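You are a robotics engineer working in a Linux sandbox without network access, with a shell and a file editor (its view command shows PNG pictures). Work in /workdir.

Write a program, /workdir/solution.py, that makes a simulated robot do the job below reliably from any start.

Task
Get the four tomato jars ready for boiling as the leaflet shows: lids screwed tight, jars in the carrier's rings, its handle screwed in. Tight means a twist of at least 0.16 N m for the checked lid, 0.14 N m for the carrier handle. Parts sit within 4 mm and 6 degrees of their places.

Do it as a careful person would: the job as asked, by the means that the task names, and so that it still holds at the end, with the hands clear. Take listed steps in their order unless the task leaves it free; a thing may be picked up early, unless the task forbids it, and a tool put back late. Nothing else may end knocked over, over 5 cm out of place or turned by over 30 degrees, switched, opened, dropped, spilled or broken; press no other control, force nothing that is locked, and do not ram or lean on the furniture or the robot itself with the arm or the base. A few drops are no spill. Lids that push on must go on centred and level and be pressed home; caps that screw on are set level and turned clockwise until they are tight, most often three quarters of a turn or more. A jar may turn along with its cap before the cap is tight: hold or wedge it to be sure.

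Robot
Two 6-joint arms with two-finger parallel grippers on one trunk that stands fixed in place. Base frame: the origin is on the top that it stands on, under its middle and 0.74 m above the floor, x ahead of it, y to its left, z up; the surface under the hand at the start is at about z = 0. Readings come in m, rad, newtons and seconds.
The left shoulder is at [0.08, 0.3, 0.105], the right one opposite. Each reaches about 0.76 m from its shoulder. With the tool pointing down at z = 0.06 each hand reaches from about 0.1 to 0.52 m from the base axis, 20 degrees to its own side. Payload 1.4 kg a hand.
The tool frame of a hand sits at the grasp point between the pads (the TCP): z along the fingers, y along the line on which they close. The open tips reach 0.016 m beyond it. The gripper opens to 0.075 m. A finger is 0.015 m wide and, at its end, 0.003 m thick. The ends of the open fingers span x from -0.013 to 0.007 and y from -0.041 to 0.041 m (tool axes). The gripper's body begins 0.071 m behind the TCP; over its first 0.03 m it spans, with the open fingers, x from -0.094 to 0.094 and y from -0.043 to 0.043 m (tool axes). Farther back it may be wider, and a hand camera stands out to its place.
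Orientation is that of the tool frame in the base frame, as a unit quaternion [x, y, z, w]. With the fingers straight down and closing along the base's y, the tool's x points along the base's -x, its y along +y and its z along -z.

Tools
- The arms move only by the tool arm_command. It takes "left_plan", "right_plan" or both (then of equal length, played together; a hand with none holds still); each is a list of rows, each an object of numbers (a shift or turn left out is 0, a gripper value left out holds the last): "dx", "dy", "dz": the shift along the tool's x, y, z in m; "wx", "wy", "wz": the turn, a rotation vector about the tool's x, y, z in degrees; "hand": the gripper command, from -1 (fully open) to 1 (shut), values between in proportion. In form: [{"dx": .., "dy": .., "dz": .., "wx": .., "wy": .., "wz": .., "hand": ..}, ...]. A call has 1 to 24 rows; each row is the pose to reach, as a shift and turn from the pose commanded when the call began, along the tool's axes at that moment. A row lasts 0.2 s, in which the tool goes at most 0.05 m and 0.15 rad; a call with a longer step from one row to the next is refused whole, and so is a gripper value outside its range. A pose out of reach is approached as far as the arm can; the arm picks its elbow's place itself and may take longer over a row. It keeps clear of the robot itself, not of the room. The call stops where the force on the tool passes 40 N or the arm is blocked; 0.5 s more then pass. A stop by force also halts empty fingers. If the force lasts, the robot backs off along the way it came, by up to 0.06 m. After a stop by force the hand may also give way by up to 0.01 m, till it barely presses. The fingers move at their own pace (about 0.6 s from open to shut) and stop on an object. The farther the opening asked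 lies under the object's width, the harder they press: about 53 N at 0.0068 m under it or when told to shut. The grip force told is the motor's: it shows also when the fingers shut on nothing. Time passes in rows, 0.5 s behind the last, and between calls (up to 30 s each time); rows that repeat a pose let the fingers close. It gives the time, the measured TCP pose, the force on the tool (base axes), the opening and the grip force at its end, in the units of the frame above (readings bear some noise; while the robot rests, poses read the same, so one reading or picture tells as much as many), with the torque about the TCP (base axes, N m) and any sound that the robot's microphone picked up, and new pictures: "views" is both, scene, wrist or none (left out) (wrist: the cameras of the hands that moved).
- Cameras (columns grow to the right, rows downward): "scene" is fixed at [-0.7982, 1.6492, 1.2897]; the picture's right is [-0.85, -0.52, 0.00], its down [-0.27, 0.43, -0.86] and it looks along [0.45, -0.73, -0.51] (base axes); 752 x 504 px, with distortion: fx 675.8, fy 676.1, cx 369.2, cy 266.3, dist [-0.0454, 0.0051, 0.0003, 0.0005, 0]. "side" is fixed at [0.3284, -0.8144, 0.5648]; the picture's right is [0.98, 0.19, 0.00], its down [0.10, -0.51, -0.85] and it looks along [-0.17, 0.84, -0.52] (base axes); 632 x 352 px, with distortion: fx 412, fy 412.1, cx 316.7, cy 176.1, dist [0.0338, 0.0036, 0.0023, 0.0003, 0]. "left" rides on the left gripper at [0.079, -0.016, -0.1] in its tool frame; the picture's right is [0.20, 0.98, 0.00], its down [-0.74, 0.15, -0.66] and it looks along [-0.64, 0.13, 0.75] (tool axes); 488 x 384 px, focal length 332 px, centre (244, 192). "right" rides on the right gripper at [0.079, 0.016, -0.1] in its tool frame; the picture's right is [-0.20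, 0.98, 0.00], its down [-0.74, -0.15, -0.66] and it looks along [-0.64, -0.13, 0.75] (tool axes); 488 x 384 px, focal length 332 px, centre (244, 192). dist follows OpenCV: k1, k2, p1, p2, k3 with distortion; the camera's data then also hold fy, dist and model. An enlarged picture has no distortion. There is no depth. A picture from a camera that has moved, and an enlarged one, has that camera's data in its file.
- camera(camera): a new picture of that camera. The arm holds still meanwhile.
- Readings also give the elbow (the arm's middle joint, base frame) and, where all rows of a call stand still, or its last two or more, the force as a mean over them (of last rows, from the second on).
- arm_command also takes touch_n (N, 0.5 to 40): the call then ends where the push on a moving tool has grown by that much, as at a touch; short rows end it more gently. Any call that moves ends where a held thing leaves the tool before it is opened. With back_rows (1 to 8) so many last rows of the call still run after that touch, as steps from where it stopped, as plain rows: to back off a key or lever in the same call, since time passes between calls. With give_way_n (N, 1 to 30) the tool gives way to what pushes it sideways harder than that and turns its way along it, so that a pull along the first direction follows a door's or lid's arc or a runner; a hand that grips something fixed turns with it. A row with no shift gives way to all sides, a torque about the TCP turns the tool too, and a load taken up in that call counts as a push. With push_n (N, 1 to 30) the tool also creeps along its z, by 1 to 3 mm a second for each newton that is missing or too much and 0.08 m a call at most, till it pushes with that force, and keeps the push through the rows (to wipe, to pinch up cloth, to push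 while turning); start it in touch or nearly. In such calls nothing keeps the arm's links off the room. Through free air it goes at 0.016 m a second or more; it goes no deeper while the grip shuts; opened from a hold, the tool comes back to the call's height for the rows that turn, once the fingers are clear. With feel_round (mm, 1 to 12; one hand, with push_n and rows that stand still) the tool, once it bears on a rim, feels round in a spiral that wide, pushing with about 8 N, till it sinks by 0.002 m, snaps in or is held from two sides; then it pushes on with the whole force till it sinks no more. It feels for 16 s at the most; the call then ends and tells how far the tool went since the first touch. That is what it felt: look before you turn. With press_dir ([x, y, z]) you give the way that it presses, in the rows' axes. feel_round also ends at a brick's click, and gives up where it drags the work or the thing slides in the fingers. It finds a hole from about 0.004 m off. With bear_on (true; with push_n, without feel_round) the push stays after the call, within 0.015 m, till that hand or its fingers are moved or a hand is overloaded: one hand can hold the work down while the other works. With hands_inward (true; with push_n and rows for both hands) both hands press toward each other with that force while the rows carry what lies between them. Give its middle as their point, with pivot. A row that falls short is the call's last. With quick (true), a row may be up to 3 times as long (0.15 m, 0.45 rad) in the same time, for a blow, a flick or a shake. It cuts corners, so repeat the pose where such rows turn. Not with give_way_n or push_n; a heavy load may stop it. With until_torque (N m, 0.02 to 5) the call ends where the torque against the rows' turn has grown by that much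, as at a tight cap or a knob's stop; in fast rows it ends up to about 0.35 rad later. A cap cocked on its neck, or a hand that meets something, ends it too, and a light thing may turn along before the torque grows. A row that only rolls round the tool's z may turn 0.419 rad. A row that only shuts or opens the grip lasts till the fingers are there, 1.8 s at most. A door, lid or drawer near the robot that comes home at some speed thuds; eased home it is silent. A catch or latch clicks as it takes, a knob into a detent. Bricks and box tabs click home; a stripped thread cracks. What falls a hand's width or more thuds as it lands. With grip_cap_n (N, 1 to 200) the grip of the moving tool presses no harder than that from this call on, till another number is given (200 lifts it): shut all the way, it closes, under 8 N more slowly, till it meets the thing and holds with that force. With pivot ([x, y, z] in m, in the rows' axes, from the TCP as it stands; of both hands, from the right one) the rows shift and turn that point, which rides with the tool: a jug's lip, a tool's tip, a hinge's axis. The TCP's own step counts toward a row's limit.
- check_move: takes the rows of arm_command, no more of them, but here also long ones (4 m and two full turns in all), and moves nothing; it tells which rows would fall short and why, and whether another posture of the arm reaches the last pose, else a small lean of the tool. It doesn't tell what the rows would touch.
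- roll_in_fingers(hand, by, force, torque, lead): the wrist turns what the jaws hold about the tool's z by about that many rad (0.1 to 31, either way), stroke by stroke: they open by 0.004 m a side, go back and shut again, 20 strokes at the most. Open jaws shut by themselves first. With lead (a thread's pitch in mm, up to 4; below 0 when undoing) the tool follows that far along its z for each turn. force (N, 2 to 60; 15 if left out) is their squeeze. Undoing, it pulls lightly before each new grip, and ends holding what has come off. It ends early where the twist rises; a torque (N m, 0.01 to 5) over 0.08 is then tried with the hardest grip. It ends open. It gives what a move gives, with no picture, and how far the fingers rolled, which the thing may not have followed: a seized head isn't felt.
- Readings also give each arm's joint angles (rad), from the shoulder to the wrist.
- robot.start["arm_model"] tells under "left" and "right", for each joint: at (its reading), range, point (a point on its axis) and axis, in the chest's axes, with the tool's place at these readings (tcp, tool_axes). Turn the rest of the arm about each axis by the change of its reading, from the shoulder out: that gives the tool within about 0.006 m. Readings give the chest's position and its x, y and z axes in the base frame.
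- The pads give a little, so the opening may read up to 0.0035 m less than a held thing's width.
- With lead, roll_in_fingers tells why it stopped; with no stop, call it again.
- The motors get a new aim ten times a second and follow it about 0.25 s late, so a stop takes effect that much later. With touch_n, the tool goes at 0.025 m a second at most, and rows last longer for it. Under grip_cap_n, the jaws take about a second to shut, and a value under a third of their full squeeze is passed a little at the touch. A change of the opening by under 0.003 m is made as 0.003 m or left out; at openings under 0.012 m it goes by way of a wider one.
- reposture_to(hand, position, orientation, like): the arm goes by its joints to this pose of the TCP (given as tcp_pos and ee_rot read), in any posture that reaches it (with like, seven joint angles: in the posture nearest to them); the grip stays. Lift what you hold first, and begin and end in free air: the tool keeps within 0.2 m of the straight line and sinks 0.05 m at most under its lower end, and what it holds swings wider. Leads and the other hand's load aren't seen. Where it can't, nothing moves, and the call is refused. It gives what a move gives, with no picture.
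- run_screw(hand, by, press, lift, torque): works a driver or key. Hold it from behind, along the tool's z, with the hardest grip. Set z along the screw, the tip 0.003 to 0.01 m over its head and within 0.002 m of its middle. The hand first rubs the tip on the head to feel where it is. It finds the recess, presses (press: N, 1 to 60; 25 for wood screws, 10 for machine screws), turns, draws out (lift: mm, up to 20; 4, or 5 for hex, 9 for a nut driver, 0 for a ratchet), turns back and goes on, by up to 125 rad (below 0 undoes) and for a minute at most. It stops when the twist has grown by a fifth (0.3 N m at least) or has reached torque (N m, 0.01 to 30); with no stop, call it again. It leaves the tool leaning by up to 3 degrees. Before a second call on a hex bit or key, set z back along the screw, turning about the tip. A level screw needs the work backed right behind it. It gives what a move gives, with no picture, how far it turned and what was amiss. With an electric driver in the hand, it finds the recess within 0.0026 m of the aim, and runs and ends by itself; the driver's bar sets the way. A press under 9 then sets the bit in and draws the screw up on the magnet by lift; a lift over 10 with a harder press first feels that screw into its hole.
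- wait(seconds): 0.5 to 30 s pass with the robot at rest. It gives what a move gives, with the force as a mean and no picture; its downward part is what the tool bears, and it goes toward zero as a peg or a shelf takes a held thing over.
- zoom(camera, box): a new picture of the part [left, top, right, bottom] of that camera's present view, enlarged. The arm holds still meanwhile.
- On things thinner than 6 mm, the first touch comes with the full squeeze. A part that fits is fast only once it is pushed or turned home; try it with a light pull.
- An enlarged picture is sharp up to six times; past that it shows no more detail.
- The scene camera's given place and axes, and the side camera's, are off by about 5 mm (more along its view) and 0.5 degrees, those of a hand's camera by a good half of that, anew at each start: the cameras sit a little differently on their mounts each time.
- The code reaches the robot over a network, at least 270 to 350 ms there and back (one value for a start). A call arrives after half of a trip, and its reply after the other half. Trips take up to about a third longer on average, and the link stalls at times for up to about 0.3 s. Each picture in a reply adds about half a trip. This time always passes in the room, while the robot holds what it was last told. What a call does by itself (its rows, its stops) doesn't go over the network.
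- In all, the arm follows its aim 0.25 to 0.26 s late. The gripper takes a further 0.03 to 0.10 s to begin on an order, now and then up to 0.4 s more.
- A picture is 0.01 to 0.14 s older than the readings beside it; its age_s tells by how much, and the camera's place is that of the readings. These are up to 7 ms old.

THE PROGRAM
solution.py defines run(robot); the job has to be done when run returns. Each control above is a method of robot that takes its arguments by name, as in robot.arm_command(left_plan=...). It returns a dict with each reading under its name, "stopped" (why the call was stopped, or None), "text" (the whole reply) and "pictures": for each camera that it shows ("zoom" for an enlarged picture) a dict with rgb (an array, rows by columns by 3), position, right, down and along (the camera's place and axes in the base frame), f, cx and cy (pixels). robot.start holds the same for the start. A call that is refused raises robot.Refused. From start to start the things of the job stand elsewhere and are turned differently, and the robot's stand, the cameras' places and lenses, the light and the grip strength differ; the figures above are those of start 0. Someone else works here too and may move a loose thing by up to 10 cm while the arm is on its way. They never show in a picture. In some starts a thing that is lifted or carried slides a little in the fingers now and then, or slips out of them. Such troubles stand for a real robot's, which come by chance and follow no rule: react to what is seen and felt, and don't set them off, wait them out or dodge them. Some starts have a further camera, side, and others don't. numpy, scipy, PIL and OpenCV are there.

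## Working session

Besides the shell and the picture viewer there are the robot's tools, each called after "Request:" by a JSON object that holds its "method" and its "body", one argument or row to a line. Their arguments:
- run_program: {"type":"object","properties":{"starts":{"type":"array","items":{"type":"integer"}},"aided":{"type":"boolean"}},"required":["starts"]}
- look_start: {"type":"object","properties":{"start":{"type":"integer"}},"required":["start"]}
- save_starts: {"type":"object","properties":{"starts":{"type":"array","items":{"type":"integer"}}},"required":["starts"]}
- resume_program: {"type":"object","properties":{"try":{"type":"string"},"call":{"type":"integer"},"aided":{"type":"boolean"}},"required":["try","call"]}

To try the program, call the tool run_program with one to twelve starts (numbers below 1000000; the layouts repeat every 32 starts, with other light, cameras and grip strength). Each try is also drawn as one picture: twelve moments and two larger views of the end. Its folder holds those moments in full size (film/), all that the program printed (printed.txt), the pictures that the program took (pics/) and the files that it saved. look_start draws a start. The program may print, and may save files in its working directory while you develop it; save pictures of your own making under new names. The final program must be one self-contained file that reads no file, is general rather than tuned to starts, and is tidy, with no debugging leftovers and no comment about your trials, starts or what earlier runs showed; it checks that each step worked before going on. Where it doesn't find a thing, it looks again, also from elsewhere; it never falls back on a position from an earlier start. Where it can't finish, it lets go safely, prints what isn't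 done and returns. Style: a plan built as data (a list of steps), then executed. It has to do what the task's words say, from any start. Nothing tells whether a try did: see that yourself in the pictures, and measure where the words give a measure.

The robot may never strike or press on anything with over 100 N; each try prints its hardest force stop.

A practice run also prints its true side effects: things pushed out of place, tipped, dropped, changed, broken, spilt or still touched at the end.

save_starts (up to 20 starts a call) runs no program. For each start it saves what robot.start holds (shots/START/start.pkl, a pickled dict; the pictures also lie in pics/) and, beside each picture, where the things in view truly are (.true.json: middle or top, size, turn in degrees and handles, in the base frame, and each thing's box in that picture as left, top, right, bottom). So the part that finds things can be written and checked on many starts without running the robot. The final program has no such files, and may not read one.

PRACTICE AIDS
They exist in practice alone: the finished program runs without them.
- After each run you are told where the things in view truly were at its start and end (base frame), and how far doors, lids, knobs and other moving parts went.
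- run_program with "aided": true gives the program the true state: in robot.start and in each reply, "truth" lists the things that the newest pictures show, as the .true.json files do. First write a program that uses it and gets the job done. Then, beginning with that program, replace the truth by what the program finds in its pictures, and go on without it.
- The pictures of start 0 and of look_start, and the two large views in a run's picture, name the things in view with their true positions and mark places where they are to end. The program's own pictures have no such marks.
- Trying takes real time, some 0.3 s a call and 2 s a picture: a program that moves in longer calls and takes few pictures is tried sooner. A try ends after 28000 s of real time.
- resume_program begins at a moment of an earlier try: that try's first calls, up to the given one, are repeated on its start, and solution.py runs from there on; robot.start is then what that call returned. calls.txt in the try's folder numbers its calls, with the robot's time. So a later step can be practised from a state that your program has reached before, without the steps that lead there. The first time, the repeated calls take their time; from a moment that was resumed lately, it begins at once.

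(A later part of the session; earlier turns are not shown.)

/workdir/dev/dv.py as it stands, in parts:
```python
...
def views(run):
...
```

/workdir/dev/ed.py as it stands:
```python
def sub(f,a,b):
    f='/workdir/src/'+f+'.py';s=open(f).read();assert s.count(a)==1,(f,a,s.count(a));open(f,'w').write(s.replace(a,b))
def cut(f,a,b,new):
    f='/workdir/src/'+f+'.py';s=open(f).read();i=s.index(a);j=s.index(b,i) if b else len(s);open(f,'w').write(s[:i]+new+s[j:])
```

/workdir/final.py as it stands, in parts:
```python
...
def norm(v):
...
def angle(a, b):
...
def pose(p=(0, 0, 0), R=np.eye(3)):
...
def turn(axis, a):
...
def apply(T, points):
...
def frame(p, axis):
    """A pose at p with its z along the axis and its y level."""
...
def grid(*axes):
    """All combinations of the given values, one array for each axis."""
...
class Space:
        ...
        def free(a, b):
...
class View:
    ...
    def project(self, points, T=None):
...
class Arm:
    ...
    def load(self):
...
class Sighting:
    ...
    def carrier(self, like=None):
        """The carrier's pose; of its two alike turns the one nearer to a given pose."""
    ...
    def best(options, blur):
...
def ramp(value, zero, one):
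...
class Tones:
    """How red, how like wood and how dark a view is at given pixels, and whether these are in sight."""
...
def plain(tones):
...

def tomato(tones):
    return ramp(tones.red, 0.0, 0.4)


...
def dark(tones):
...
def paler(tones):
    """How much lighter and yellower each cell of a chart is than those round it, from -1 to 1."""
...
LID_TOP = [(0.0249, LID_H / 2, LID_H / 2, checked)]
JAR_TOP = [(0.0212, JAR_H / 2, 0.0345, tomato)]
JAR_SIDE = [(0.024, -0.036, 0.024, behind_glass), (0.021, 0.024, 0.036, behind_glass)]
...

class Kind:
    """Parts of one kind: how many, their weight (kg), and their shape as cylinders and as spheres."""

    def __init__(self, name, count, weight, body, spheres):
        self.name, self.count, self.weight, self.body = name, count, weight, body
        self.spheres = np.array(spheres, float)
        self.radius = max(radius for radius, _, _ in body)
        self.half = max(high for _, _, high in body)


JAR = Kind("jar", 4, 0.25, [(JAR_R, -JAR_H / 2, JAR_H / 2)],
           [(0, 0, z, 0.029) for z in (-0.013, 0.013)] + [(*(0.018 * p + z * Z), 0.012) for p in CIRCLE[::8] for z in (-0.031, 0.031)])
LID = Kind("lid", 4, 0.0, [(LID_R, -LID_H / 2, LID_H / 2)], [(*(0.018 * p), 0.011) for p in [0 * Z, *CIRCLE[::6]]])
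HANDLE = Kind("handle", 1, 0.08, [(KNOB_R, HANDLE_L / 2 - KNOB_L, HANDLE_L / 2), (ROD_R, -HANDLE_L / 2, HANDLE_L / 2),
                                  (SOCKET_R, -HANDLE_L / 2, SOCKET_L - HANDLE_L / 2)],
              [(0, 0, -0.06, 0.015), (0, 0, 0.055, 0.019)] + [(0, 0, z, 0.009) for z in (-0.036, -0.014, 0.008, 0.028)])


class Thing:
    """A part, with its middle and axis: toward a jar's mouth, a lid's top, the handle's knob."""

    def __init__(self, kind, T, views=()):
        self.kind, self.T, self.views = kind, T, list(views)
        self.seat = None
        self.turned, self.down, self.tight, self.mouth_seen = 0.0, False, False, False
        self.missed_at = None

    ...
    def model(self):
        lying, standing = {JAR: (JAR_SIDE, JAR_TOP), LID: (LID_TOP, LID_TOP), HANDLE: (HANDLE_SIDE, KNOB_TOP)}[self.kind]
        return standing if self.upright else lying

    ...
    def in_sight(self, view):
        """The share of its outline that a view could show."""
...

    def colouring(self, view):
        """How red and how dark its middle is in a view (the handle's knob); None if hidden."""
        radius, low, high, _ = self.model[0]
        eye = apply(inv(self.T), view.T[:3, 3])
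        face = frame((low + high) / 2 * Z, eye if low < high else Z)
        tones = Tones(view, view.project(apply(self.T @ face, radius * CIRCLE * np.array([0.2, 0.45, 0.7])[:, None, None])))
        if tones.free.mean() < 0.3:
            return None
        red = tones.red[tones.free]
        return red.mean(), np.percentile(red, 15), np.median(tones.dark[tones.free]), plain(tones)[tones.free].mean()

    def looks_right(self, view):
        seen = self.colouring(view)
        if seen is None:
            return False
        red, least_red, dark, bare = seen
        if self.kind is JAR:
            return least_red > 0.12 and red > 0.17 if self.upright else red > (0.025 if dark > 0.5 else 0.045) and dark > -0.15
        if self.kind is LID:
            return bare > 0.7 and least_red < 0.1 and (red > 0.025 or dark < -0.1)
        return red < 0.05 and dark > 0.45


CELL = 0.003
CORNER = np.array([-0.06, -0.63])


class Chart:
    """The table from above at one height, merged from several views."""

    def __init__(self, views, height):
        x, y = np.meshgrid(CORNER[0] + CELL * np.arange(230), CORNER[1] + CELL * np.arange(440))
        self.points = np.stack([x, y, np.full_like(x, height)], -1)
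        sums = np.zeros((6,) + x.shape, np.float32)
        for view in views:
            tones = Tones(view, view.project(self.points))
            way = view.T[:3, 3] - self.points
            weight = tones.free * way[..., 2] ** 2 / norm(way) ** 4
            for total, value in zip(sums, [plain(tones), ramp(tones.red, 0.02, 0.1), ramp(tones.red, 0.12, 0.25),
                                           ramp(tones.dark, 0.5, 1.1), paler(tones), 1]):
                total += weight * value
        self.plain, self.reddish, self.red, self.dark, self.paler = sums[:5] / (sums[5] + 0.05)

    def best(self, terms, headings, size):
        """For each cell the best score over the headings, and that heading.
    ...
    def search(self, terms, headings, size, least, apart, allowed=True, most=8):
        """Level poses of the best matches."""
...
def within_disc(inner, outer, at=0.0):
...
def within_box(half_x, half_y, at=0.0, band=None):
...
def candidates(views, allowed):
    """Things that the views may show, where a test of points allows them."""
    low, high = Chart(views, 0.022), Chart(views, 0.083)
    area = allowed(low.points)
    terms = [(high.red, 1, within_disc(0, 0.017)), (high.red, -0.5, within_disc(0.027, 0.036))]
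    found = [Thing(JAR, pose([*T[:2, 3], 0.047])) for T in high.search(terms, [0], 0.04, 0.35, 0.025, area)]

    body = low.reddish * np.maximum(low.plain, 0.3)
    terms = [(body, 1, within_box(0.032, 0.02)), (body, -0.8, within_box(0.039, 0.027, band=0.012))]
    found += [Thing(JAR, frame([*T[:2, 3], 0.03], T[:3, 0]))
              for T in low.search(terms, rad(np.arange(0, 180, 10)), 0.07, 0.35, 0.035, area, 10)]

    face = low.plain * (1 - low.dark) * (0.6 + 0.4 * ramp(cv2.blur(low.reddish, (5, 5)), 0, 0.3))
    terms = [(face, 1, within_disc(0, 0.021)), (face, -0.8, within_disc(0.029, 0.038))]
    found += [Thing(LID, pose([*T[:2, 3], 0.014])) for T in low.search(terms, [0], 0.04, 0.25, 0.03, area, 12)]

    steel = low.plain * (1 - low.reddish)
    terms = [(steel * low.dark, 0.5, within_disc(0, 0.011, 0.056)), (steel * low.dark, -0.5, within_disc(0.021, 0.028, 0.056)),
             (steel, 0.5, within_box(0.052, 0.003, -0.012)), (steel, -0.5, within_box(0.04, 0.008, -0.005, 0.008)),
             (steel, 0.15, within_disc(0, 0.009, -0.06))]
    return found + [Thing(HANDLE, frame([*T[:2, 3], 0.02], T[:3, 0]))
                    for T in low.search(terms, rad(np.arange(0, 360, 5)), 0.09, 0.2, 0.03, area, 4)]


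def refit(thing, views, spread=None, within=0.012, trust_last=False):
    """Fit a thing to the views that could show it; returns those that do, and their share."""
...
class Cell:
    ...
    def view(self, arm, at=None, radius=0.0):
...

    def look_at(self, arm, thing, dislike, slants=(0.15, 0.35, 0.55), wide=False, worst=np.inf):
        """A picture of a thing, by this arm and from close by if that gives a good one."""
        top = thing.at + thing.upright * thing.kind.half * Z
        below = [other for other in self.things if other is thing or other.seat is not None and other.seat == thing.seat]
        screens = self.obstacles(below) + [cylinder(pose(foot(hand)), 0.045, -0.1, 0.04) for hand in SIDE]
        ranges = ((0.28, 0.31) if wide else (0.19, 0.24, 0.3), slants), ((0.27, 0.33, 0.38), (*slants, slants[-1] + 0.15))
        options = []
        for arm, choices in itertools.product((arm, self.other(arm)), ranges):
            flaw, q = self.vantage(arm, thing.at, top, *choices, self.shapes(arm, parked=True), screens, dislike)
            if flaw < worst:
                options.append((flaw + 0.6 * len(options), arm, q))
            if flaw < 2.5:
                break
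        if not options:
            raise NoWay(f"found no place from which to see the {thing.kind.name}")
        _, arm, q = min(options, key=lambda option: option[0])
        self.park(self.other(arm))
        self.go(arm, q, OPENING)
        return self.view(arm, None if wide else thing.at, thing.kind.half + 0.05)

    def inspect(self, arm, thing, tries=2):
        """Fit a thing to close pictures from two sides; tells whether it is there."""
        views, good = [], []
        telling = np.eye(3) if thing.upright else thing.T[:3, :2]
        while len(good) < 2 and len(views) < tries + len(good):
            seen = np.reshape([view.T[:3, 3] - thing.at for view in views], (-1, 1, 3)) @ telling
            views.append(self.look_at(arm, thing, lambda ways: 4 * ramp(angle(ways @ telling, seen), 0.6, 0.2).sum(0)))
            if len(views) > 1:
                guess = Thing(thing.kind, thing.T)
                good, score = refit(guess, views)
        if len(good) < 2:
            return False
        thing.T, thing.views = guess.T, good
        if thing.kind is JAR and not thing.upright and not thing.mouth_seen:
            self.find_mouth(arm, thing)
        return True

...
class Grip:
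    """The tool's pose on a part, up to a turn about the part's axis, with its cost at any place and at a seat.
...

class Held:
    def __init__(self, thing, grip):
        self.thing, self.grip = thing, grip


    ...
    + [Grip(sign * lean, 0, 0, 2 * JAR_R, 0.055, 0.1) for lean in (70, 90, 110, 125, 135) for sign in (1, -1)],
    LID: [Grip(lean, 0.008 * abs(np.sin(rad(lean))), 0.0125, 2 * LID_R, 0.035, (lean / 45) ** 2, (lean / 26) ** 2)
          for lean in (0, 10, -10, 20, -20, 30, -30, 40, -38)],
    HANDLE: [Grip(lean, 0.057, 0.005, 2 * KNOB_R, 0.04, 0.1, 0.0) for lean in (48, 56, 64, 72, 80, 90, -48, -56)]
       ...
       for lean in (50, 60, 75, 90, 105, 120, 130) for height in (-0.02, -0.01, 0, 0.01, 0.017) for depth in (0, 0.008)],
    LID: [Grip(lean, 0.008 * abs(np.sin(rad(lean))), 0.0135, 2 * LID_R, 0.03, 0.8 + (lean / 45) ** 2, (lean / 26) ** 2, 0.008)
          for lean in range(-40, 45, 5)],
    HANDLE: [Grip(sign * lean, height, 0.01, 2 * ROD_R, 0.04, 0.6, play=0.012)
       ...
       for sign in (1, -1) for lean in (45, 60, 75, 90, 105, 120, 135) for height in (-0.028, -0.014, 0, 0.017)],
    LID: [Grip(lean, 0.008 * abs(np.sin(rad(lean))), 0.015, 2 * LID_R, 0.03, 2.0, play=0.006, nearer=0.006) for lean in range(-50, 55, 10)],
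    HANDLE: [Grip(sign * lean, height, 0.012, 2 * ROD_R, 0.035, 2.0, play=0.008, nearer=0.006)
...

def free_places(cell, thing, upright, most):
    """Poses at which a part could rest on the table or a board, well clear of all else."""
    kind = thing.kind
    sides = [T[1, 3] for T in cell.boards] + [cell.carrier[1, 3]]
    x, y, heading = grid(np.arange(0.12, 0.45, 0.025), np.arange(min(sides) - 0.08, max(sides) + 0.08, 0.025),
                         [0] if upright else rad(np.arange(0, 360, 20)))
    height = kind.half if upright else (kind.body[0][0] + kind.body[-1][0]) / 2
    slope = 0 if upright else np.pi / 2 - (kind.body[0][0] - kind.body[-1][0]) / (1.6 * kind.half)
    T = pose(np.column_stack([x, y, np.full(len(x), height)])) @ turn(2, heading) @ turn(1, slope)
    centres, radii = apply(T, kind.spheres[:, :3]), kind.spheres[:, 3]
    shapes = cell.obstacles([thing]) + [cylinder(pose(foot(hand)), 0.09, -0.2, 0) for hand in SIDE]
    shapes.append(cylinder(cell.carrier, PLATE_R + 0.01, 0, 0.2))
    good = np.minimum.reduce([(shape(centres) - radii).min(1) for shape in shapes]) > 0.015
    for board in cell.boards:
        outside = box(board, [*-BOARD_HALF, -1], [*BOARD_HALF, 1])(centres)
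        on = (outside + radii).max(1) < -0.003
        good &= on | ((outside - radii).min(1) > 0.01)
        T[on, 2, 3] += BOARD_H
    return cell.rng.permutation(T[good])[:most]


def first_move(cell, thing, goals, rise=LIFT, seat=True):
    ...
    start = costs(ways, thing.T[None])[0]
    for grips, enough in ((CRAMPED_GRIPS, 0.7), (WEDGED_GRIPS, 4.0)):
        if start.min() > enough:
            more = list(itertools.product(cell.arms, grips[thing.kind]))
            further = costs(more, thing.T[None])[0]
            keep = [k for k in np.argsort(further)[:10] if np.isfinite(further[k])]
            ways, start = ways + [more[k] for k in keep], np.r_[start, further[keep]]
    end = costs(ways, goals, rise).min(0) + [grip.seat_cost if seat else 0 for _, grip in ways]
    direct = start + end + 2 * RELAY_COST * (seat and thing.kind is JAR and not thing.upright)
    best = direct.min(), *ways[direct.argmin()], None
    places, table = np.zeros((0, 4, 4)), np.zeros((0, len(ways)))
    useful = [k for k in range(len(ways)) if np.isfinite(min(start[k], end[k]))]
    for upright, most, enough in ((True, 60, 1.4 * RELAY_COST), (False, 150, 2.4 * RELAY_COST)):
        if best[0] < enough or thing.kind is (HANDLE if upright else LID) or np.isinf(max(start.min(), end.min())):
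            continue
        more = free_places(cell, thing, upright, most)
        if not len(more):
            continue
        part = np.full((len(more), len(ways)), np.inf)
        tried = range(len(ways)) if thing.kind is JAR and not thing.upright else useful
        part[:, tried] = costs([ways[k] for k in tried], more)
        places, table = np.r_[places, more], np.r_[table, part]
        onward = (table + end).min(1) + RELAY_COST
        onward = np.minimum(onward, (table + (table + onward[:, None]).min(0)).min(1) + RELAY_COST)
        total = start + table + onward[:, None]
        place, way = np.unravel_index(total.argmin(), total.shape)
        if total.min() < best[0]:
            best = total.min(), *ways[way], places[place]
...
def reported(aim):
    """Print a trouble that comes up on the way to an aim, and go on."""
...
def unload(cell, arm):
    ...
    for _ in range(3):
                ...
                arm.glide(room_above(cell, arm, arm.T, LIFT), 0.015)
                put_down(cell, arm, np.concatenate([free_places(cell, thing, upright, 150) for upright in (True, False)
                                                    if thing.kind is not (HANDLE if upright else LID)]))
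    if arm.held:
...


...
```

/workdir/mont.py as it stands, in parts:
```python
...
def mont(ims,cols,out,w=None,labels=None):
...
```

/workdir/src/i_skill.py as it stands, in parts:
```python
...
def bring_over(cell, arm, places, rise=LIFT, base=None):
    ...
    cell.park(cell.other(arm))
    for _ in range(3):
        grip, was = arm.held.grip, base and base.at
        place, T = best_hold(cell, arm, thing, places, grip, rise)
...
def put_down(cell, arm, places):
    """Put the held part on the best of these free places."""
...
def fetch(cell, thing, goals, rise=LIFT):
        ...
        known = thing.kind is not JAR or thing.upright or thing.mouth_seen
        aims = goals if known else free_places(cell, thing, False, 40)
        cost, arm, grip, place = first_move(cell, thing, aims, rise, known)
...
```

```bash
cd /workdir/dev && cat > u1.py <<'E'
import pickle,sys,glob,numpy as np
for d in sorted(glob.glob(f'/workdir/runs/{sys.argv[1]}_start*')):
    L=pickle.load(open(d+'/log.pkl','rb'));N=[l for l in open(d+'/notes.txt') if 'drop of lid' in l or 'lid slipped' in l]
    for l in N:
        n=int(l.split()[1][1:]);before={tuple(x['centre']) for e in L[:n-1] for x in e.get('truth') or [] if x['name']=='checked lid'}
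        after={tuple(x['centre']):x['tilt'] for e in L[n+8:n+50] for x in e.get('truth') or [] if x['name']=='checked lid'}
        h='left' if 'left_plan' in L[n]['args'] else 'right'
        print(d[-8:],l.split()[:3],L[n][h+'_tcp_pos'],{k:v for k,v in after.items() if k not in before})
E
python3 u1.py 038; grep -A200 "drop of lid" ../runs/038_start5/notes.txt | cut -c1-170 | grep -v "found handle\|checks" | tail -42
```

```text
8_start1 ['800.7', 'c391', 'v143'] [0.3646, 0.0822, 0.1819] {(0.301, 0.01, 0.006): 0}
8_start1 ['1024.1', 'c506', 'v181'] [0.392, 0.1215, 0.1707] {(0.459, 0.081, 0.006): 0}
_start11 ['1580.7', 'c729', 'v255'] [0.4031, -0.0575, 0.1371] {(0.42, -0.105, 0.016): 0}
_start11 ['1797.9', 'c841', 'v294'] [0.3675, 0.0036, 0.1635] {(0.382, -0.02, 0.006): 0}
_start15 ['1173.7', 'c515', 'v174'] [0.2544, -0.1195, 0.1809] {(0.244, -0.159, 0.016): 0}
_start17 ['1365.7', 'c626', 'v201'] [0.3295, -0.096, 0.1637] {(0.377, -0.105, 0.015): 0}
_start17 ['1522.1', 'c701', 'v232'] [0.3851, -0.2191, 0.1228] {(0.466, -0.145, 0.006): 0}
_start18 ['1054.1', 'c485', 'v162'] [0.2597, 0.0086, 0.1347] {(0.234, 0.008, 0.006): 180}
_start18 ['1397.2', 'c661', 'v237'] [0.3395, 0.0653, 0.1598] {(0.317, 0.029, 0.011): 169}
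_start22 ['967.3', 'c493', 'v167'] [0.2667, -0.2154, 0.1386] {(0.217, -0.267, 0.016): 180}
8_start5 ['1043.9', 'c511', 'v177'] [0.3999, 0.0856, 0.1655] {(0.353, -0.006, 0.026): 85}
8_start5 ['1367.8', 'c677', 'v249'] [0.3995, 0.0853, 0.1679] {(0.365, -0.002, 0.006): 180, (0.312, 0.005, 0.006): 0}
8_start8 ['954.6', 'c482', 'v163'] [0.4042, -0.0569, 0.1461] {(0.472, -0.083, 0.016): 180}
1640.6 c819 v314 STEP set lid 1 on its jar
1653.0 c824 v316 inspect jar[405  91  51] t0 h75 err[1.5 0.3 0.8] tt0 ty-10 2 2 0.67
1653.0 c824 v316 again jar[405  91  51] t0 h75 err[1.5 0.3 0.8] tt0 ty-10
1660.0 c828 v318 inspect lid[314   5   4] t2 h47 err[ 1.6 -0.5 -1.7] tt0 ty-79 2 2 0.8
1660.0 c828 v318 plan lid[314   5   4] t2 h47 err[ 1.6 -0.5 -1.7] tt0 ty-79 1.66 left 0 None
1671.8 c831 v319 last look lid[314   5   4] t2 h47 err[ 1.6 -0.5 -1.7] tt0 ty-79 False
1678.8 c835 v321 inspect lid[313   5   5] t1 h-7 err[ 0.6 -0.2 -1.4] tt0 ty-79 2 2 0.8
1678.8 c835 v321 plan lid[313   5   5] t1 h-7 err[ 0.6 -0.2 -1.4] tt0 ty-79 1.65 left 0 None
1682.4 c837 v322 last look lid[313   5   5] t1 h-7 err[ 0.6 -0.2 -1.4] tt0 ty-79 False
1688.2 c840 v322 at grip l[315.6   8.4  22.6] F[-3.8 -1.7 22.3] M-0.05 w69.6 g0 off[1.4 1.  5.5] 0.8deg
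1688.2 c840 v322 TROUBLE set lid 1 on its jar the fingers met something on their way to the lid
1779.1 c891 v344 carrier [-3.4  3.6  0. ]
1779.1 c891 v344 found lid[ 274 -218   14] t3 h177 err[ 2.  -1.7 -2.3] tt0 ty-100 0.82
1779.1 c891 v344 found lid[312   4   9] t4 h-177 err[ 0.3 -1.2  2.8] tt0 ty-79 0.81
1779.1 c891 v344 found lid[ 435 -230   13] t18 h-71 err[ 2.1 -2.  -1.5] tt19 ty-59 0.66
1870.8 c939 v366 found lid[ 436 -230   12] t17 h-69 err[ 2.8 -1.7 -2.4] tt19 ty-59 0.82
1870.8 c939 v366 found lid[313   4   6] t2 h169 err[ 0.8 -1.2  0.1] tt0 ty-79 0.77
1870.8 c939 v366 found lid[ 274 -218   12] t5 h108 err[ 2.3 -2.2 -3.8] tt0 ty-100 0.69
1881.6 c943 v368 inspect handle[ 450 -125   21] t84 h-127 err[ 1.2 -0.4  1.2] tt83 ty-40 2 2 0.56
1954.8 c982 v386 found lid[312   3   8] t2 h172 err[ 0.3 -1.5  2.1] tt0 ty-79 0.8
1954.8 c982 v386 found lid[ 433 -228   16] t18 h-70 err[-0.2  0.2  2. ] tt19 ty-59 0.7
1954.8 c982 v386 found lid[ 273 -217   15] t1 h32 err[ 1.2 -1.1 -1.4] tt0 ty-100 0.7
1965.1 c986 v388 inspect handle[ 451 -125   23] t83 h-127 err[ 1.5 -0.2  3.4] tt83 ty-40 2 2 0.55
1965.1 c986 v388 STEP set lid 1 on its jar
1977.3 c991 v390 inspect jar[404  91  51] t0 h135 err[1.4 0.4 0.8] tt0 ty-10 2 2 0.79
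1977.3 c991 v390 again jar[404  91  51] t0 h135 err[1.4 0.4 0.8] tt0 ty-10
1986.6 c995 v392 inspect lid[313   4   4] t1 h60 err[ 1.2 -0.6 -1.6] tt0 ty-79 2 2 0.8
1986.6 c995 v392 plan lid[313   4   4] t1 h60 err[ 1.2 -0.6 -1.6] tt0 ty-79 1.66 left 0 None
1995.1 c998 v393 last look lid[313   4   5] t1 h-4 err[ 1.3 -1.1 -1.1] tt0 ty-79 True
2001.2 c1001 v393 at grip l[313.2   8.6  26.5] F[-2.2 -1.4  2.7] M-0.01 w69.6 g0 off[-0.4  1.8  9.1] 0.8deg
2001.2 c1001 v393 TROUBLE set lid 1 on its jar the fingers met something on their way to the lid
2091.0 c1051 v415 carrier [-3.4  3.6  0. ]
2091.0 c1051 v415 found lid[312   4   9] t4 h168 err[ 0.2 -1.1  3.2] tt0 ty-79 0.81
2091.0 c1051 v415 found lid[ 274 -218   14] t2 h169 err[ 2.1 -1.9 -2.3] tt0 ty-100 0.8
2091.0 c1051 v415 found lid[ 435 -230   12] t18 h-70 err[ 2.3 -2.  -1.9] tt19 ty-59 0.76
2183.6 c1099 v437 found lid[ 436 -230   13] t17 h-73 err[ 3.  -2.  -1.4] tt19 ty-59 0.9
2183.6 c1099 v437 found lid[ 274 -218   16] t2 h158 err[ 1.6 -1.7 -0.5] tt0 ty-100 0.65
2183.6 c1099 v437 found lid[313   4   8] t5 h-158 err[ 0.7 -0.7  2.1] tt0 ty-79 0.59
2273.0 c1143 v457 found lid[ 435 -230   14] t17 h-73 err[ 2.  -2.   0.2] tt19 ty-59 0.82
2273.0 c1143 v457 found lid[ 274 -218   14] t2 h-176 err[ 2.  -1.6 -1.8] tt0 ty-100 0.74
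2273.0 c1143 v457 found lid[313   4   6] t1 h-103 err[ 0.9 -1.2  0.4] tt0 ty-79 0.58
2273.0 c1143 v457 MARK
```

```bash
cd /workdir/dev && cat > u2.py <<'E'
from dv import *
ims=[];lab=[]
for run,p,lo,hi in [('18',(0.234,0.008,0.006),163,400),('18',(0.317,0.029,0.011),238,460),('22',(0.217,-0.267,0.016),168,400),('5',(0.365,-0.002,0.006),250,400),('5',(0.353,-0.006,0.026),178,245),('8',(0.472,-0.083,0.016),164,400)]:
    V=views('038_start'+run)[lo:hi];p=np.array(p);c=[]
    for v in V:
        t=Thing(LID,pose(p))
        if t.in_sight(v)>0.95: c.append((-v.f/norm(v.T[:3,3]-p),v.i,v))
    c.sort(key=lambda x:x[:2]);c=c[:2]+c[2::max(1,(len(c)-2)//6)][:6]
    for s,_,v in c:
        u=v.project(p);h=int(-s*0.05);im=cv2.getRectSubPix(np.ascontiguousarray(v.rgb[...,::-1]),(2*h,2*h),tuple(map(float,u)))
        ims.append(cv2.resize(im,(180,180),interpolation=cv2.INTER_CUBIC));lab.append(f'{run} {v.i}')
    while len(ims)%8: ims.append(np.zeros((180,180,3),np.uint8));lab.append('')
mont(ims,8,'/workdir/v/a.png',180,lab)
E
python3 u2.py
```

```text
(no output)
```

View /workdir/v/a.png

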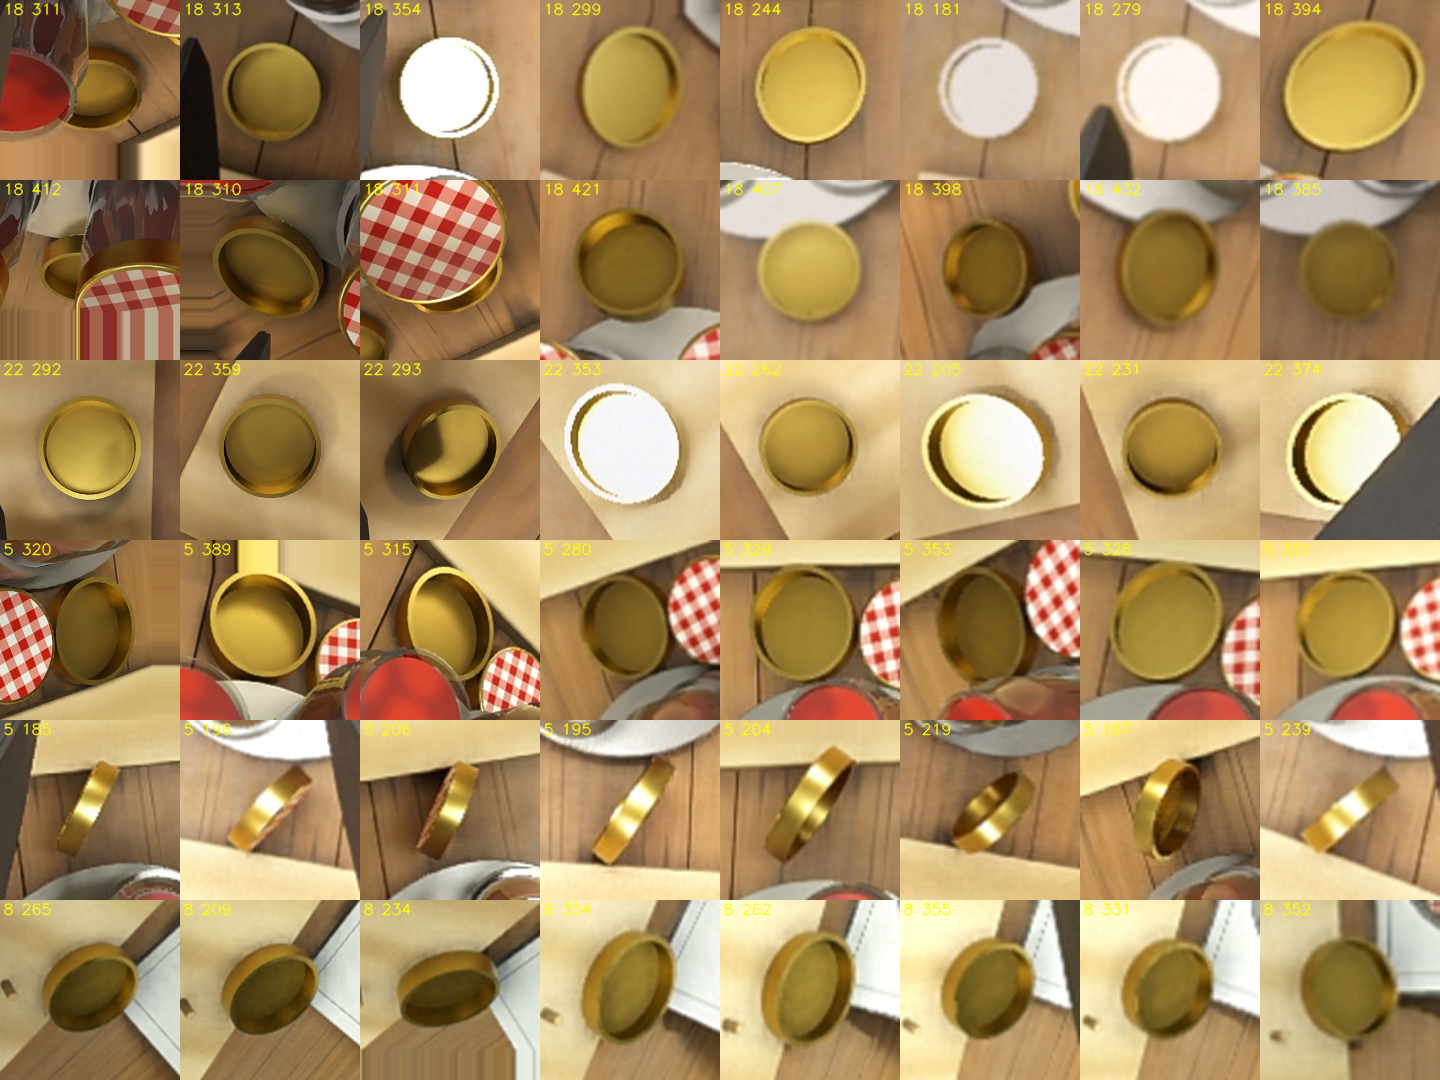

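```bash
cd /workdir/dev && cat > u3.py <<'E'
from dv import *
CASES=[('18',(0.234,0.008,0.006),163,400),('18',(0.317,0.029,0.011),238,460),('22',(0.217,-0.267,0.016),168,400),('5',(0.365,-0.002,0.006),250,400),('5',(0.353,-0.006,0.026),178,245),('8',(0.472,-0.083,0.016),164,400)]
if __name__=='__main__':
  ims=[];lab=[]
  for run,p,lo,hi in CASES:
    V=views('038_start'+run)[lo:hi];p=np.array(p);c=[]
    for v in V:
        t=Thing(LID,pose(p))
        if t.in_sight(v)>0.95: c.append((-v.f/norm(v.T[:3,3]-p),v.i,v))
    c.sort(key=lambda x:x[:2]);c=c[:2]+c[2::max(1,(len(c)-2)//6)][:6]
    for s,_,v in c:
        u=v.project(p);h=-s*0.05;px=u+np.stack(np.meshgrid(np.linspace(-h,h,180),np.linspace(-h,h,180)),-1);t=Tones(v,px)
        ims.append(cv2.applyColorMap((ramp(t.wood,0,0.5)*255).astype(np.uint8),cv2.COLORMAP_JET));lab.append(f'{t.wood[80:100,80:100].mean():.2f} {np.median(t.wood[:20]):.2f} {np.median(t.wood[-20:]):.2f}')
    while len(ims)%8: ims.append(np.zeros((180,180,3),np.uint8));lab.append('')
  mont(ims,8,'/workdir/v/a.png',150,lab)
E
python3 u3.py
```

```text
(no output)
```

View /workdir/v/a.png

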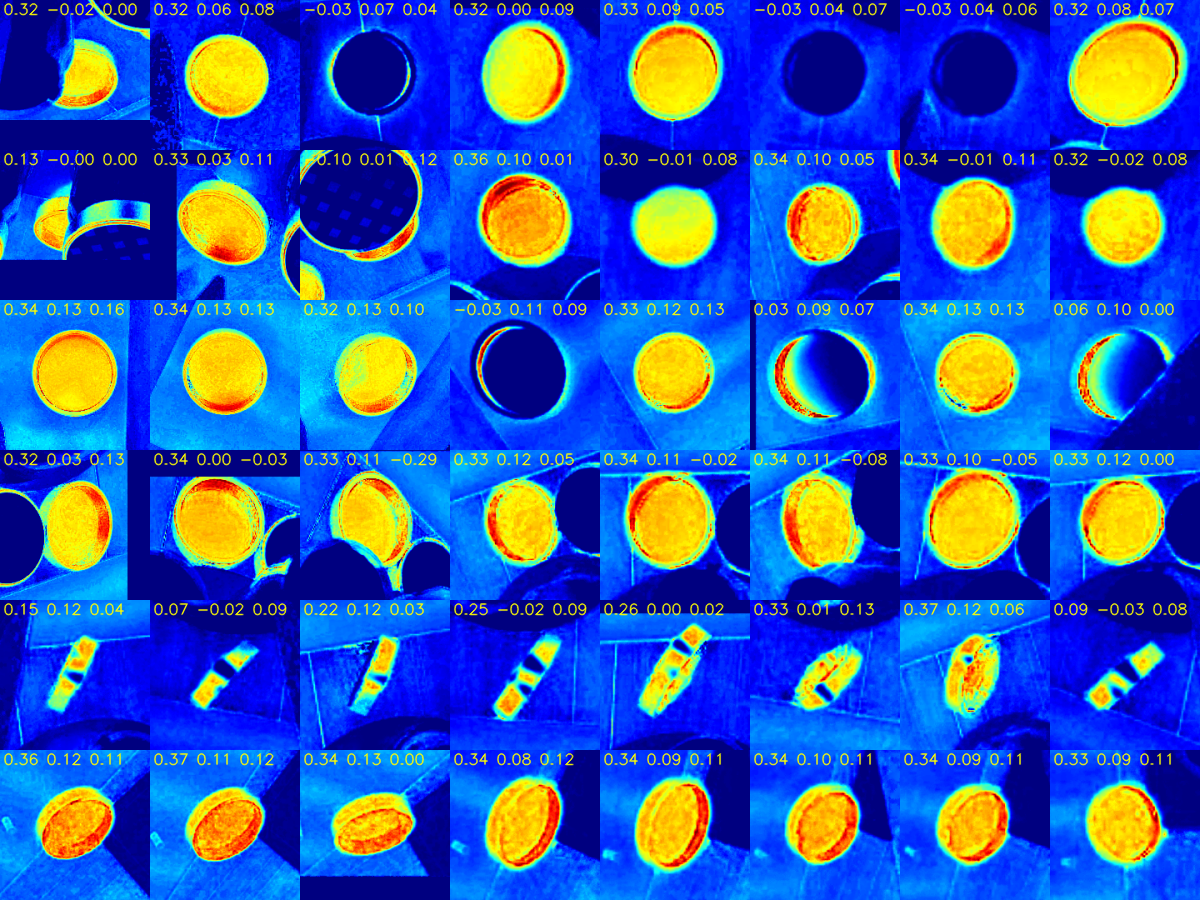

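```bash
cd /workdir/dev && cp -r ../src /tmp/src_038 && python3 - <<'E'
from ed import *
sub('e_see','''def tomato(tones):''','''def gold(tones):
    return ramp(tones.wood, 0.13, 0.29)


def tomato(tones):''')
sub('e_see','''JAR_TOP = [''','''LID_SIDE = [(LID_R, -LID_H / 2, LID_H / 2, gold)]
JAR_TOP = [''')
cut('f_find','class Kind:','class Thing:','''class Kind:
    """Parts of one kind: how many, their weight (kg), their shape as cylinders and as spheres, and their ways to rest.

    A way to rest is the tilt of the part's axis and the height of its middle."""

    def __init__(self, name, count, weight, body, spheres, rests):
        self.name, self.count, self.weight, self.body, self.rests = name, count, weight, body, rests
        self.spheres = np.array(spheres, float)
        self.radius = max(radius for radius, _, _ in body)
        self.half = max(high for _, _, high in body)


JAR = Kind("jar", 4, 0.25, [(JAR_R, -JAR_H / 2, JAR_H / 2)],
           [(0, 0, z, 0.029) for z in (-0.013, 0.013)] + [(*(0.018 * p + z * Z), 0.012) for p in CIRCLE[::8] for z in (-0.031, 0.031)],
           [(0, JAR_H / 2), (np.pi / 2, JAR_R)])
LID = Kind("lid", 4, 0.0, [(LID_R, -LID_H / 2, LID_H / 2)], [(*(0.018 * p), 0.011) for p in [0 * Z, *CIRCLE[::6]]],
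           [(0, LID_H / 2), (rad(86), LID_R), (np.pi, LID_H / 2)])
HANDLE = Kind("handle", 1, 0.08, [(KNOB_R, HANDLE_L / 2 - KNOB_L, HANDLE_L / 2), (ROD_R, -HANDLE_L / 2, HANDLE_L / 2),
                                  (SOCKET_R, -HANDLE_L / 2, SOCKET_L - HANDLE_L / 2)],
              [(0, 0, -0.06, 0.015), (0, 0, 0.055, 0.019)] + [(0, 0, z, 0.009) for z in (-0.036, -0.014, 0.008, 0.028)],
              [(rad(88.2), (KNOB_R + SOCKET_R) / 2)])


''')
sub('f_find','LID: (LID_TOP, LID_TOP)','LID: (LID_SIDE, LID_TOP)')
cut('f_find','    def colouring(self, view):','CELL = 0.003','''    def looks_right(self, view):
        """Whether its middle (the handle's knob) has the right colour in a view; an overturned lid is known by its inside."""
        radius, low, high, _ = self.model[0]
        eye = apply(inv(self.T), view.T[:3, 3])
        face = frame((low + high) / 2 * Z, eye if low < high else Z)
        tones = Tones(view, view.project(apply(self.T @ face, radius * CIRCLE * np.array([0.2, 0.45, 0.7])[:, None, None])))
        if tones.free.mean() < 0.3:
            return False
        red, least_red = tones.red[tones.free].mean(), np.percentile(tones.red[tones.free], 15)
        darkness = np.median(tones.dark[tones.free])
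        if self.kind is HANDLE:
            return red < 0.05 and darkness > 0.45
        if self.kind is JAR and self.upright:
            return least_red > 0.12 and red > 0.17
        if self.kind is JAR:
            return red > (0.025 if darkness > 0.5 else 0.045) and darkness > -0.15
        if self.upright:
            return plain(tones)[tones.free].mean() > 0.7 and least_red < 0.1 and (red > 0.025 or darkness < -0.1)
        return eye[2] < 0 and gold(tones)[tones.free].mean() > 0.6


''')
sub('f_find','sums = np.zeros((6,)','sums = np.zeros((7,)')
sub('f_find','ramp(tones.dark, 0.5, 1.1), paler(tones), 1]','ramp(tones.dark, 0.5, 1.1), gold(tones), paler(tones), 1]')
sub('f_find','self.dark, self.paler = sums[:5] / (sums[5] + 0.05)','self.dark, self.gold, self.paler = sums[:-1] / (sums[-1] + 0.05)')
sub('f_find','''    steel = low.plain''','''    terms = [(low.gold, 1, within_disc(0, 0.021)), (low.gold, -1, within_disc(0.033, 0.04))]
    found += [Thing(LID, frame([*T[:2, 3], 0.012], -Z)) for T in low.search(terms, [0], 0.045, 0.3, 0.03, area, 4)]
    terms = [(low.gold, 1, within_box(0.008, 0.022)), (low.gold, -1, within_box(0.018, 0.03, band=0.012))]
    found += [Thing(LID, frame([*T[:2, 3], 0.03], side * T[:3, 0]))
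              for T in low.search(terms, rad(np.arange(0, 180, 10)), 0.06, 0.3, 0.03, area, 4) for side in (1, -1)]

    steel = low.plain''')
sub('g_cell','''        while len(good) < 2 and len(views) < tries + len(good):
            seen = np.reshape([view.T[:3, 3] - thing.at for view in views], (-1, 1, 3)) @ telling
            views.append(self.look_at(arm, thing, lambda ways: 4 * ramp(angle(ways @ telling, seen), 0.6, 0.2).sum(0)))
''','''        overturned = thing.kind is LID and not thing.upright

        def dislike(ways):
            seen = np.reshape([view.T[:3, 3] - thing.at for view in views], (-1, 1, 3))
            alike = ramp(angle(ways @ telling, seen @ telling), 0.6, 0.2).sum(0)
            return 4 * alike + 8 * overturned * ramp(-ways @ thing.T[:3, 2], 0.55, 0.3)
        while len(good) < 2 and len(views) < tries + len(good):
            views.append(self.look_at(arm, thing, dislike, (0.35, 0.55, 0.75) if overturned else (0.15, 0.35, 0.55)))
''')
sub('g_cell','dislike, slants=(0.15, 0.35, 0.55), wide','dislike, slants, wide')
sub('h_plan','''class Held:''','''def lid_grip(lean, depth, back, cost, **options):
    """A fingertip grip on a lid's skirt; past a lean of 90 degrees, from its open side."""
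    slant = min(abs(lean), 180 - abs(lean))
    return Grip(lean, 0.008 * np.sin(rad(slant)) * np.sign(90 - abs(lean)), depth, 2 * LID_R, back, cost + (slant / 45) ** 2,
                (lean / 26) ** 2 if abs(lean) <= 40 and "nearer" not in options else np.inf, **options)


class Held:''')
sub('h_plan','''    LID: [Grip(lean, 0.008 * abs(np.sin(rad(lean))), 0.0125, 2 * LID_R, 0.035, (lean / 45) ** 2, (lean / 26) ** 2)
          for lean in (0, 10, -10, 20, -20, 30, -30, 40, -38)],''','''    LID: [lid_grip(lean, 0.0125, 0.035, 0) for lean in (0, 10, -10, 20, -20, 30, -30, 40, -38, 50, -50, 132, -132, 140, -140, 150, -150, 180)],''')
sub('h_plan','''    LID: [Grip(lean, 0.008 * abs(np.sin(rad(lean))), 0.0135, 2 * LID_R, 0.03, 0.8 + (lean / 45) ** 2, (lean / 26) ** 2, 0.008)
          for lean in range(-40, 45, 5)],''','''    LID: [lid_grip(lean, 0.0135, 0.03, 0.8, play=0.008) for lean in (*range(-40, 45, 5), 135, -135, 150, -150, 165, -165, 180)],''')
sub('h_plan','''    LID: [Grip(lean, 0.008 * abs(np.sin(rad(lean))), 0.015, 2 * LID_R, 0.03, 2.0, play=0.006, nearer=0.006) for lean in range(-50, 55, 10)],''','''    LID: [lid_grip(lean, 0.015, 0.03, 2.0, play=0.006, nearer=0.006) for lean in (*range(-50, 55, 10), 140, -140, 160, -160, 180)],''')
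cut('h_plan','def free_places(','    centres, radii = apply(T, kind','''def free_places(cell, thing, rest, most):
    """Poses at which a part could rest in a given way on the table or a board, well clear of all else."""
    kind, (tilt, height) = thing.kind, rest
    sides = [T[1, 3] for T in cell.boards] + [cell.carrier[1, 3]]
    x, y, heading = grid(np.arange(0.12, 0.45, 0.025), np.arange(min(sides) - 0.08, max(sides) + 0.08, 0.025),
                         rad(np.arange(0, 360, 20)) if np.sin(tilt) > 0.5 else [0])
    T = pose(np.column_stack([x, y, np.full(len(x), height)])) @ turn(2, heading) @ turn(1, tilt)
''')
sub('h_plan','''    for upright, most, enough in ((True, 60, 1.4 * RELAY_COST), (False, 150, 2.4 * RELAY_COST)):
        if best[0] < enough or thing.kind is (HANDLE if upright else LID) or np.isinf(max(start.min(), end.min())):
            continue
        more = free_places(cell, thing, upright, most)
''','''    for rest in thing.kind.rests[:1 if thing.kind is LID and thing.upright else None]:
        if best[0] < (1.4 + rest[0] / rad(90)) * RELAY_COST or np.isinf(max(start.min(), end.min())):
            break
        more = free_places(cell, thing, rest, 150 if np.sin(rest[0]) > 0.5 else 60)
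''')
sub('h_plan','''tried = range(len(ways)) if thing.kind is JAR and not thing.upright else useful''','''tried = useful if thing.upright or thing.kind is HANDLE else range(len(ways))''')
sub('h_plan','''(seat and thing.kind is JAR and not thing.upright)''','''(seat and thing.kind is not HANDLE and not thing.upright)''')
sub('i_skill','free_places(cell, thing, False, 40)','free_places(cell, thing, JAR.rests[1], 40)')
sub('j_main','''    for _ in range(3):
        with reported(f"put the''','''    for rest in 3 * thing.kind.rests:
        with reported(f"put the''')
sub('j_main','''                put_down(cell, arm, np.concatenate([free_places(cell, thing, upright, 150) for upright in (True, False)
                                                    if thing.kind is not (HANDLE if upright else LID)]))''','''                put_down(cell, arm, free_places(cell, thing, rest, 150))''')
E
grep -n "colouring" ../src/*.py
cat > u4.py <<'E'
from dv import *
from st import load
import re
for run,times in [('18',None),('22',None),('5',None),('8',None),('1',None)]:
    V=views('038_start'+run);N=open(f'/workdir/runs/038_start{run}/notes.txt').read().split('\n')
    ends=[int(l.split()[2][1:]) for l in N if len(l.split())>3 and l.split()[3]=='carrier']
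    for e in ends[2:5]:
        W=V[e-22:e];T={tuple(x['centre']):x['tilt'] for v in W for x in v.truth or [] if x['name']=='checked lid' and x['tilt']>40}
        o=[]
        for t in candidates(W,lambda p:p[...,0]<0.5):
            if t.kind is LID and not t.upright:
                g,s=refit(t,W);o.append(f"{(t.at*1e3).round()}t{np.degrees(angle(t.T[:3,2],Z)):.0f}h{np.degrees(np.arctan2(t.T[1,2],t.T[0,2])):.0f}:{s:.2f}")
        print(run,e,T,*o)
E
python3 u4.py
```

```text
18 184 {(0.234, 0.008, 0.006): 180} [450. 675.  10.]t146h-72:0.10 [235.   7.   4.]t167h113:0.44 [298. 682.  19.]t157h-97:0.14 [353. 681.   6.]t137h-91:0.08 [298. 676.  32.]t81h74:0.11 [298. 676.  32.]t98h-106:0.00 [210. 688.  22.]t67h81:0.25 [209. 687.  22.]t113h-99:0.00 [412. 675.  25.]t101h76:0.09 [412. 675.  25.]t79h-103:0.00 [ -10. -465.   30.]t98h97:0.00 [  -8. -465.   30.]t83h-83:0.00
18 259 {(0.234, 0.008, 0.006): 180, (0.317, 0.029, 0.011): 169} [317.  28.   8.]t165h128:0.87 [455. 682.   9.]t164h-41:0.08 [234.   7.   5.]t168h52:0.43 [303. 682.  19.]t157h-107:0.00 [317.  28.   9.]t26h132:0.00 [317.  28.   8.]t154h-49:0.74 [300. 677.  31.]t81h73:0.12 [300. 678.  30.]t99h-107:0.00 [231. 679.  32.]t72h81:0.10 [231. 679.  32.]t108h-99:0.00 [413. 675.  25.]t99h75:0.08 [413. 674.  26.]t81h-104:0.00
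18 344 {(0.234, 0.008, 0.006): 180, (0.317, 0.029, 0.011): 169} [317.  28.   8.]t166h127:0.88 [451. 676.   9.]t149h-74:0.11 [234.   7.   6.]t167h116:0.43 [359. 685.   1.]t139h-91:0.12 [317.  28.   9.]t23h134:0.00 [317.  28.   9.]t156h-46:0.77 [334. 677.  29.]t89h77:0.11 [333. 676.  30.]t92h-103:0.00 [209. 683.  25.]t64h82:0.27 [210. 686.  24.]t114h-100:0.00 [434. 671.  29.]t99h64:0.07 [434. 670.  29.]t81h-115:0.00
22 189 {(0.217, -0.267, 0.016): 180} [ 218. -267.   13.]t169h-9:0.51 [ -9. 684.  14.]t174h139:0.00 [  19. -610.   13.]t162h-11:0.00 [ 297. -609.   16.]t177h33:0.00 [-26. 664.  31.]t92h1:0.00 [-26. 665.  30.]t88h-180:0.00 [ 217. -259.   31.]t56h97:0.00 [ 217. -259.   31.]t123h-83:0.42 [  14. -631.   32.]t92h93:0.00 [  14. -632.   32.]t85h-88:0.00 [ 288. -622.   46.]t113h98:0.00 [ 288. -619.   47.]t69h-89:0.00
22 268 {(0.217, -0.267, 0.016): 180} [ 217. -267.   12.]t171h9:0.51 [ -5. 694.  17.]t137h-92:0.25 [  16. -610.   14.]t163h-21:0.00 [ 298. -607.   18.]t165h-148:0.00 [-26. 664.  30.]t93h6:0.00 [-26. 664.  30.]t86h-173:0.00 [ 217. -259.   29.]t53h96:0.00 [ 217. -259.   30.]t125h-83:0.43 [  10. -631.   32.]t94h93:0.00 [  10. -631.   32.]t85h-88:0.00 [ 286. -615.   54.]t109h92:0.00 [ 286. -617.   50.]t71h-88:0.07
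22 317 {(0.217, -0.267, 0.016): 180} [ 217. -267.   12.]t173h-9:0.52 [ -4. 686.  15.]t150h-90:0.00 [ 297. -606.   22.]t148h-137:0.00 [  17. -606.   13.]t161h20:0.00 [-24. 662.  30.]t106h13:0.00 [-25. 662.  30.]t80h-173:0.00 [ 217. -261.   27.]t48h93:0.00 [ 217. -261.   26.]t133h-88:0.47 [  11. -630.   32.]t95h92:0.00 [  11. -630.   31.]t85h-86:0.00 [ 288. -618.   51.]t112h91:0.12 [ 288. -618.   52.]t68h-89:0.00
5 142 {} [449. 674.  11.]t146h-74:0.11 [ 112. -476.   17.]t149h-180:0.00 [358. 691.   2.]t155h-86:0.08 [302. 681.  21.]t160h-99:0.00 [332. 675.  33.]t93h76:0.00 [335. 677.  29.]t90h-103:0.00 [209. 689.  21.]t70h80:0.09 [209. 690.  20.]t111h-101:0.00 [432. 671.  30.]t105h71:0.07 [430. 670.  31.]t75h-108:0.00 [ 117. -459.   25.]t86h88:0.00 [ 117. -459.   25.]t94h-92:0.14
5 199 {(0.353, -0.006, 0.026): 85} [450. 681.   9.]t151h-34:0.07 [308. 690.   6.]t152h-90:0.07 [352. 682.   4.]t137h-92:0.18 [ 115. -474.   19.]t149h-173:0.00 [299. 677.  32.]t85h81:0.11 [298. 676.  33.]t96h-100:0.00 [355.  -7.  22.]t93h146:0.00 [354.  -7.  22.]t87h-34:0.40 [203. 682.  24.]t60h83:0.31 [202. 682.  24.]t120h-97:0.00 [430. 670.  29.]t101h72:0.16 [429. 669.  30.]t79h-109:0.00
5 271 {(0.365, -0.002, 0.006): 180} [366.  -4.   9.]t168h172:0.64 [448. 681.  12.]t152h-25:0.08 [ 111. -476.   14.]t173h-137:0.00 [308. 690.   6.]t148h-89:0.16 [301. 678.  30.]t84h77:0.12 [301. 678.  29.]t96h-104:0.00 [203. 687.  23.]t68h79:0.28 [203. 687.  23.]t112h-101:0.00 [366.  -4.   7.]t26h137:0.00 [366.  -4.   7.]t154h-43:0.54 [ -18. -535.   32.]t97h-3:0.00 [ -18. -535.   32.]t82h178:0.00
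8 185 {(0.472, -0.083, 0.016): 180} [476. -84.   9.]t177h-131:0.84 [420. 684.  14.]t161h-53:0.00 [306. 686.  18.]t155h-86:0.00 [  18. -613.   14.]t169h-131:0.00 [473. -84.  16.]t132h27:0.59 [473. -84.  16.]t48h-153:0.00 [299. 678.  33.]t82h74:0.11 [299. 678.  33.]t98h-107:0.00 [232. 678.  38.]t73h78:0.10 [232. 677.  39.]t107h-103:0.00 [414. 675.  28.]t101h74:0.08 [414. 675.  28.]t78h-104:0.00
8 264 {(0.472, -0.083, 0.016): 180} [476. -84.  10.]t176h-129:0.86 [446. 681.   1.]t144h-81:0.19 [ 108. -474.   13.]t171h-56:0.00 [306. 689.  15.]t155h-97:0.00 [473. -84.  16.]t133h26:0.59 [473. -84.  16.]t48h-152:0.00 [301. 681.  32.]t87h74:0.12 [301. 682.  31.]t93h-107:0.00 [226. 688.  27.]t73h75:0.11 [226. 688.  27.]t107h-105:0.00 [417. 662.  23.]t62h83:0.21 [416. 661.  24.]t119h-97:0.00
8 332 {(0.472, -0.083, 0.016): 180} [476. -84.   9.]t176h-130:0.86 [446. 679.   4.]t144h-83:0.11 [304. 686.  17.]t156h-102:0.00 [  14. -613.   14.]t176h-90:0.00 [473. -84.  15.]t130h27:0.59 [473. -84.  15.]t49h-154:0.00 [297. 676.  38.]t85h78:0.11 [298. 676.  38.]t95h-102:0.00 [230. 676.  41.]t74h79:0.10 [231. 676.  40.]t107h-102:0.00 [414. 676.  28.]t101h77:0.08 [414. 676.  28.]t79h-106:0.00
1 165 {} [452. 683.   9.]t155h-39:0.09 [290. 680.  23.]t157h-97:0.19 [ 111. -474.   17.]t171h-92:0.00 [ 294. -611.   12.]t139h22:0.00 [291. 672.  39.]t80h77:0.23 [291. 672.  39.]t101h-103:0.00 [233. 681.  29.]t70h83:0.11 [233. 682.  29.]t110h-97:0.00 [413. 664.  41.]t97h79:0.09 [414. 665.  41.]t83h-102:0.00 [ -20. -530.   32.]t90h-1:0.00 [ -21. -530.   31.]t98h179:0.00
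1 203 {} [451. 682.  10.]t157h-41:0.08 [300. 684.  19.]t159h-96:0.09 [ 112. -475.   19.]t172h120:0.00 [ 295. -614.   10.]t138h36:0.00 [290. 671.  41.]t80h75:0.22 [290. 671.  42.]t100h-104:0.00 [233. 680.  31.]t71h82:0.08 [233. 680.  31.]t109h-97:0.00 [414. 664.  41.]t97h76:0.18 [414. 664.  41.]t83h-104:0.00 [ -16. -530.   32.]t87h-0:0.00 [ -16. -530.   32.]t91h179:0.00
1 265 {} [454. 684.   5.]t157h-47:0.15 [291. 680.  22.]t156h-91:0.19 [ 110. -474.   18.]t178h-74:0.00 [  21. -611.   14.]t176h-128:0.00 [291. 672.  40.]t80h78:0.22 [291. 672.  40.]t100h-102:0.00 [232. 680.  30.]t68h81:0.12 [232. 681.  29.]t112h-100:0.00 [411. 666.  39.]t96h78:0.00 [411. 666.  38.]t83h-102:0.00 [ -20. -530.   28.]t72h-2:0.00 [ -20. -530.   29.]t102h-177:0.00
```

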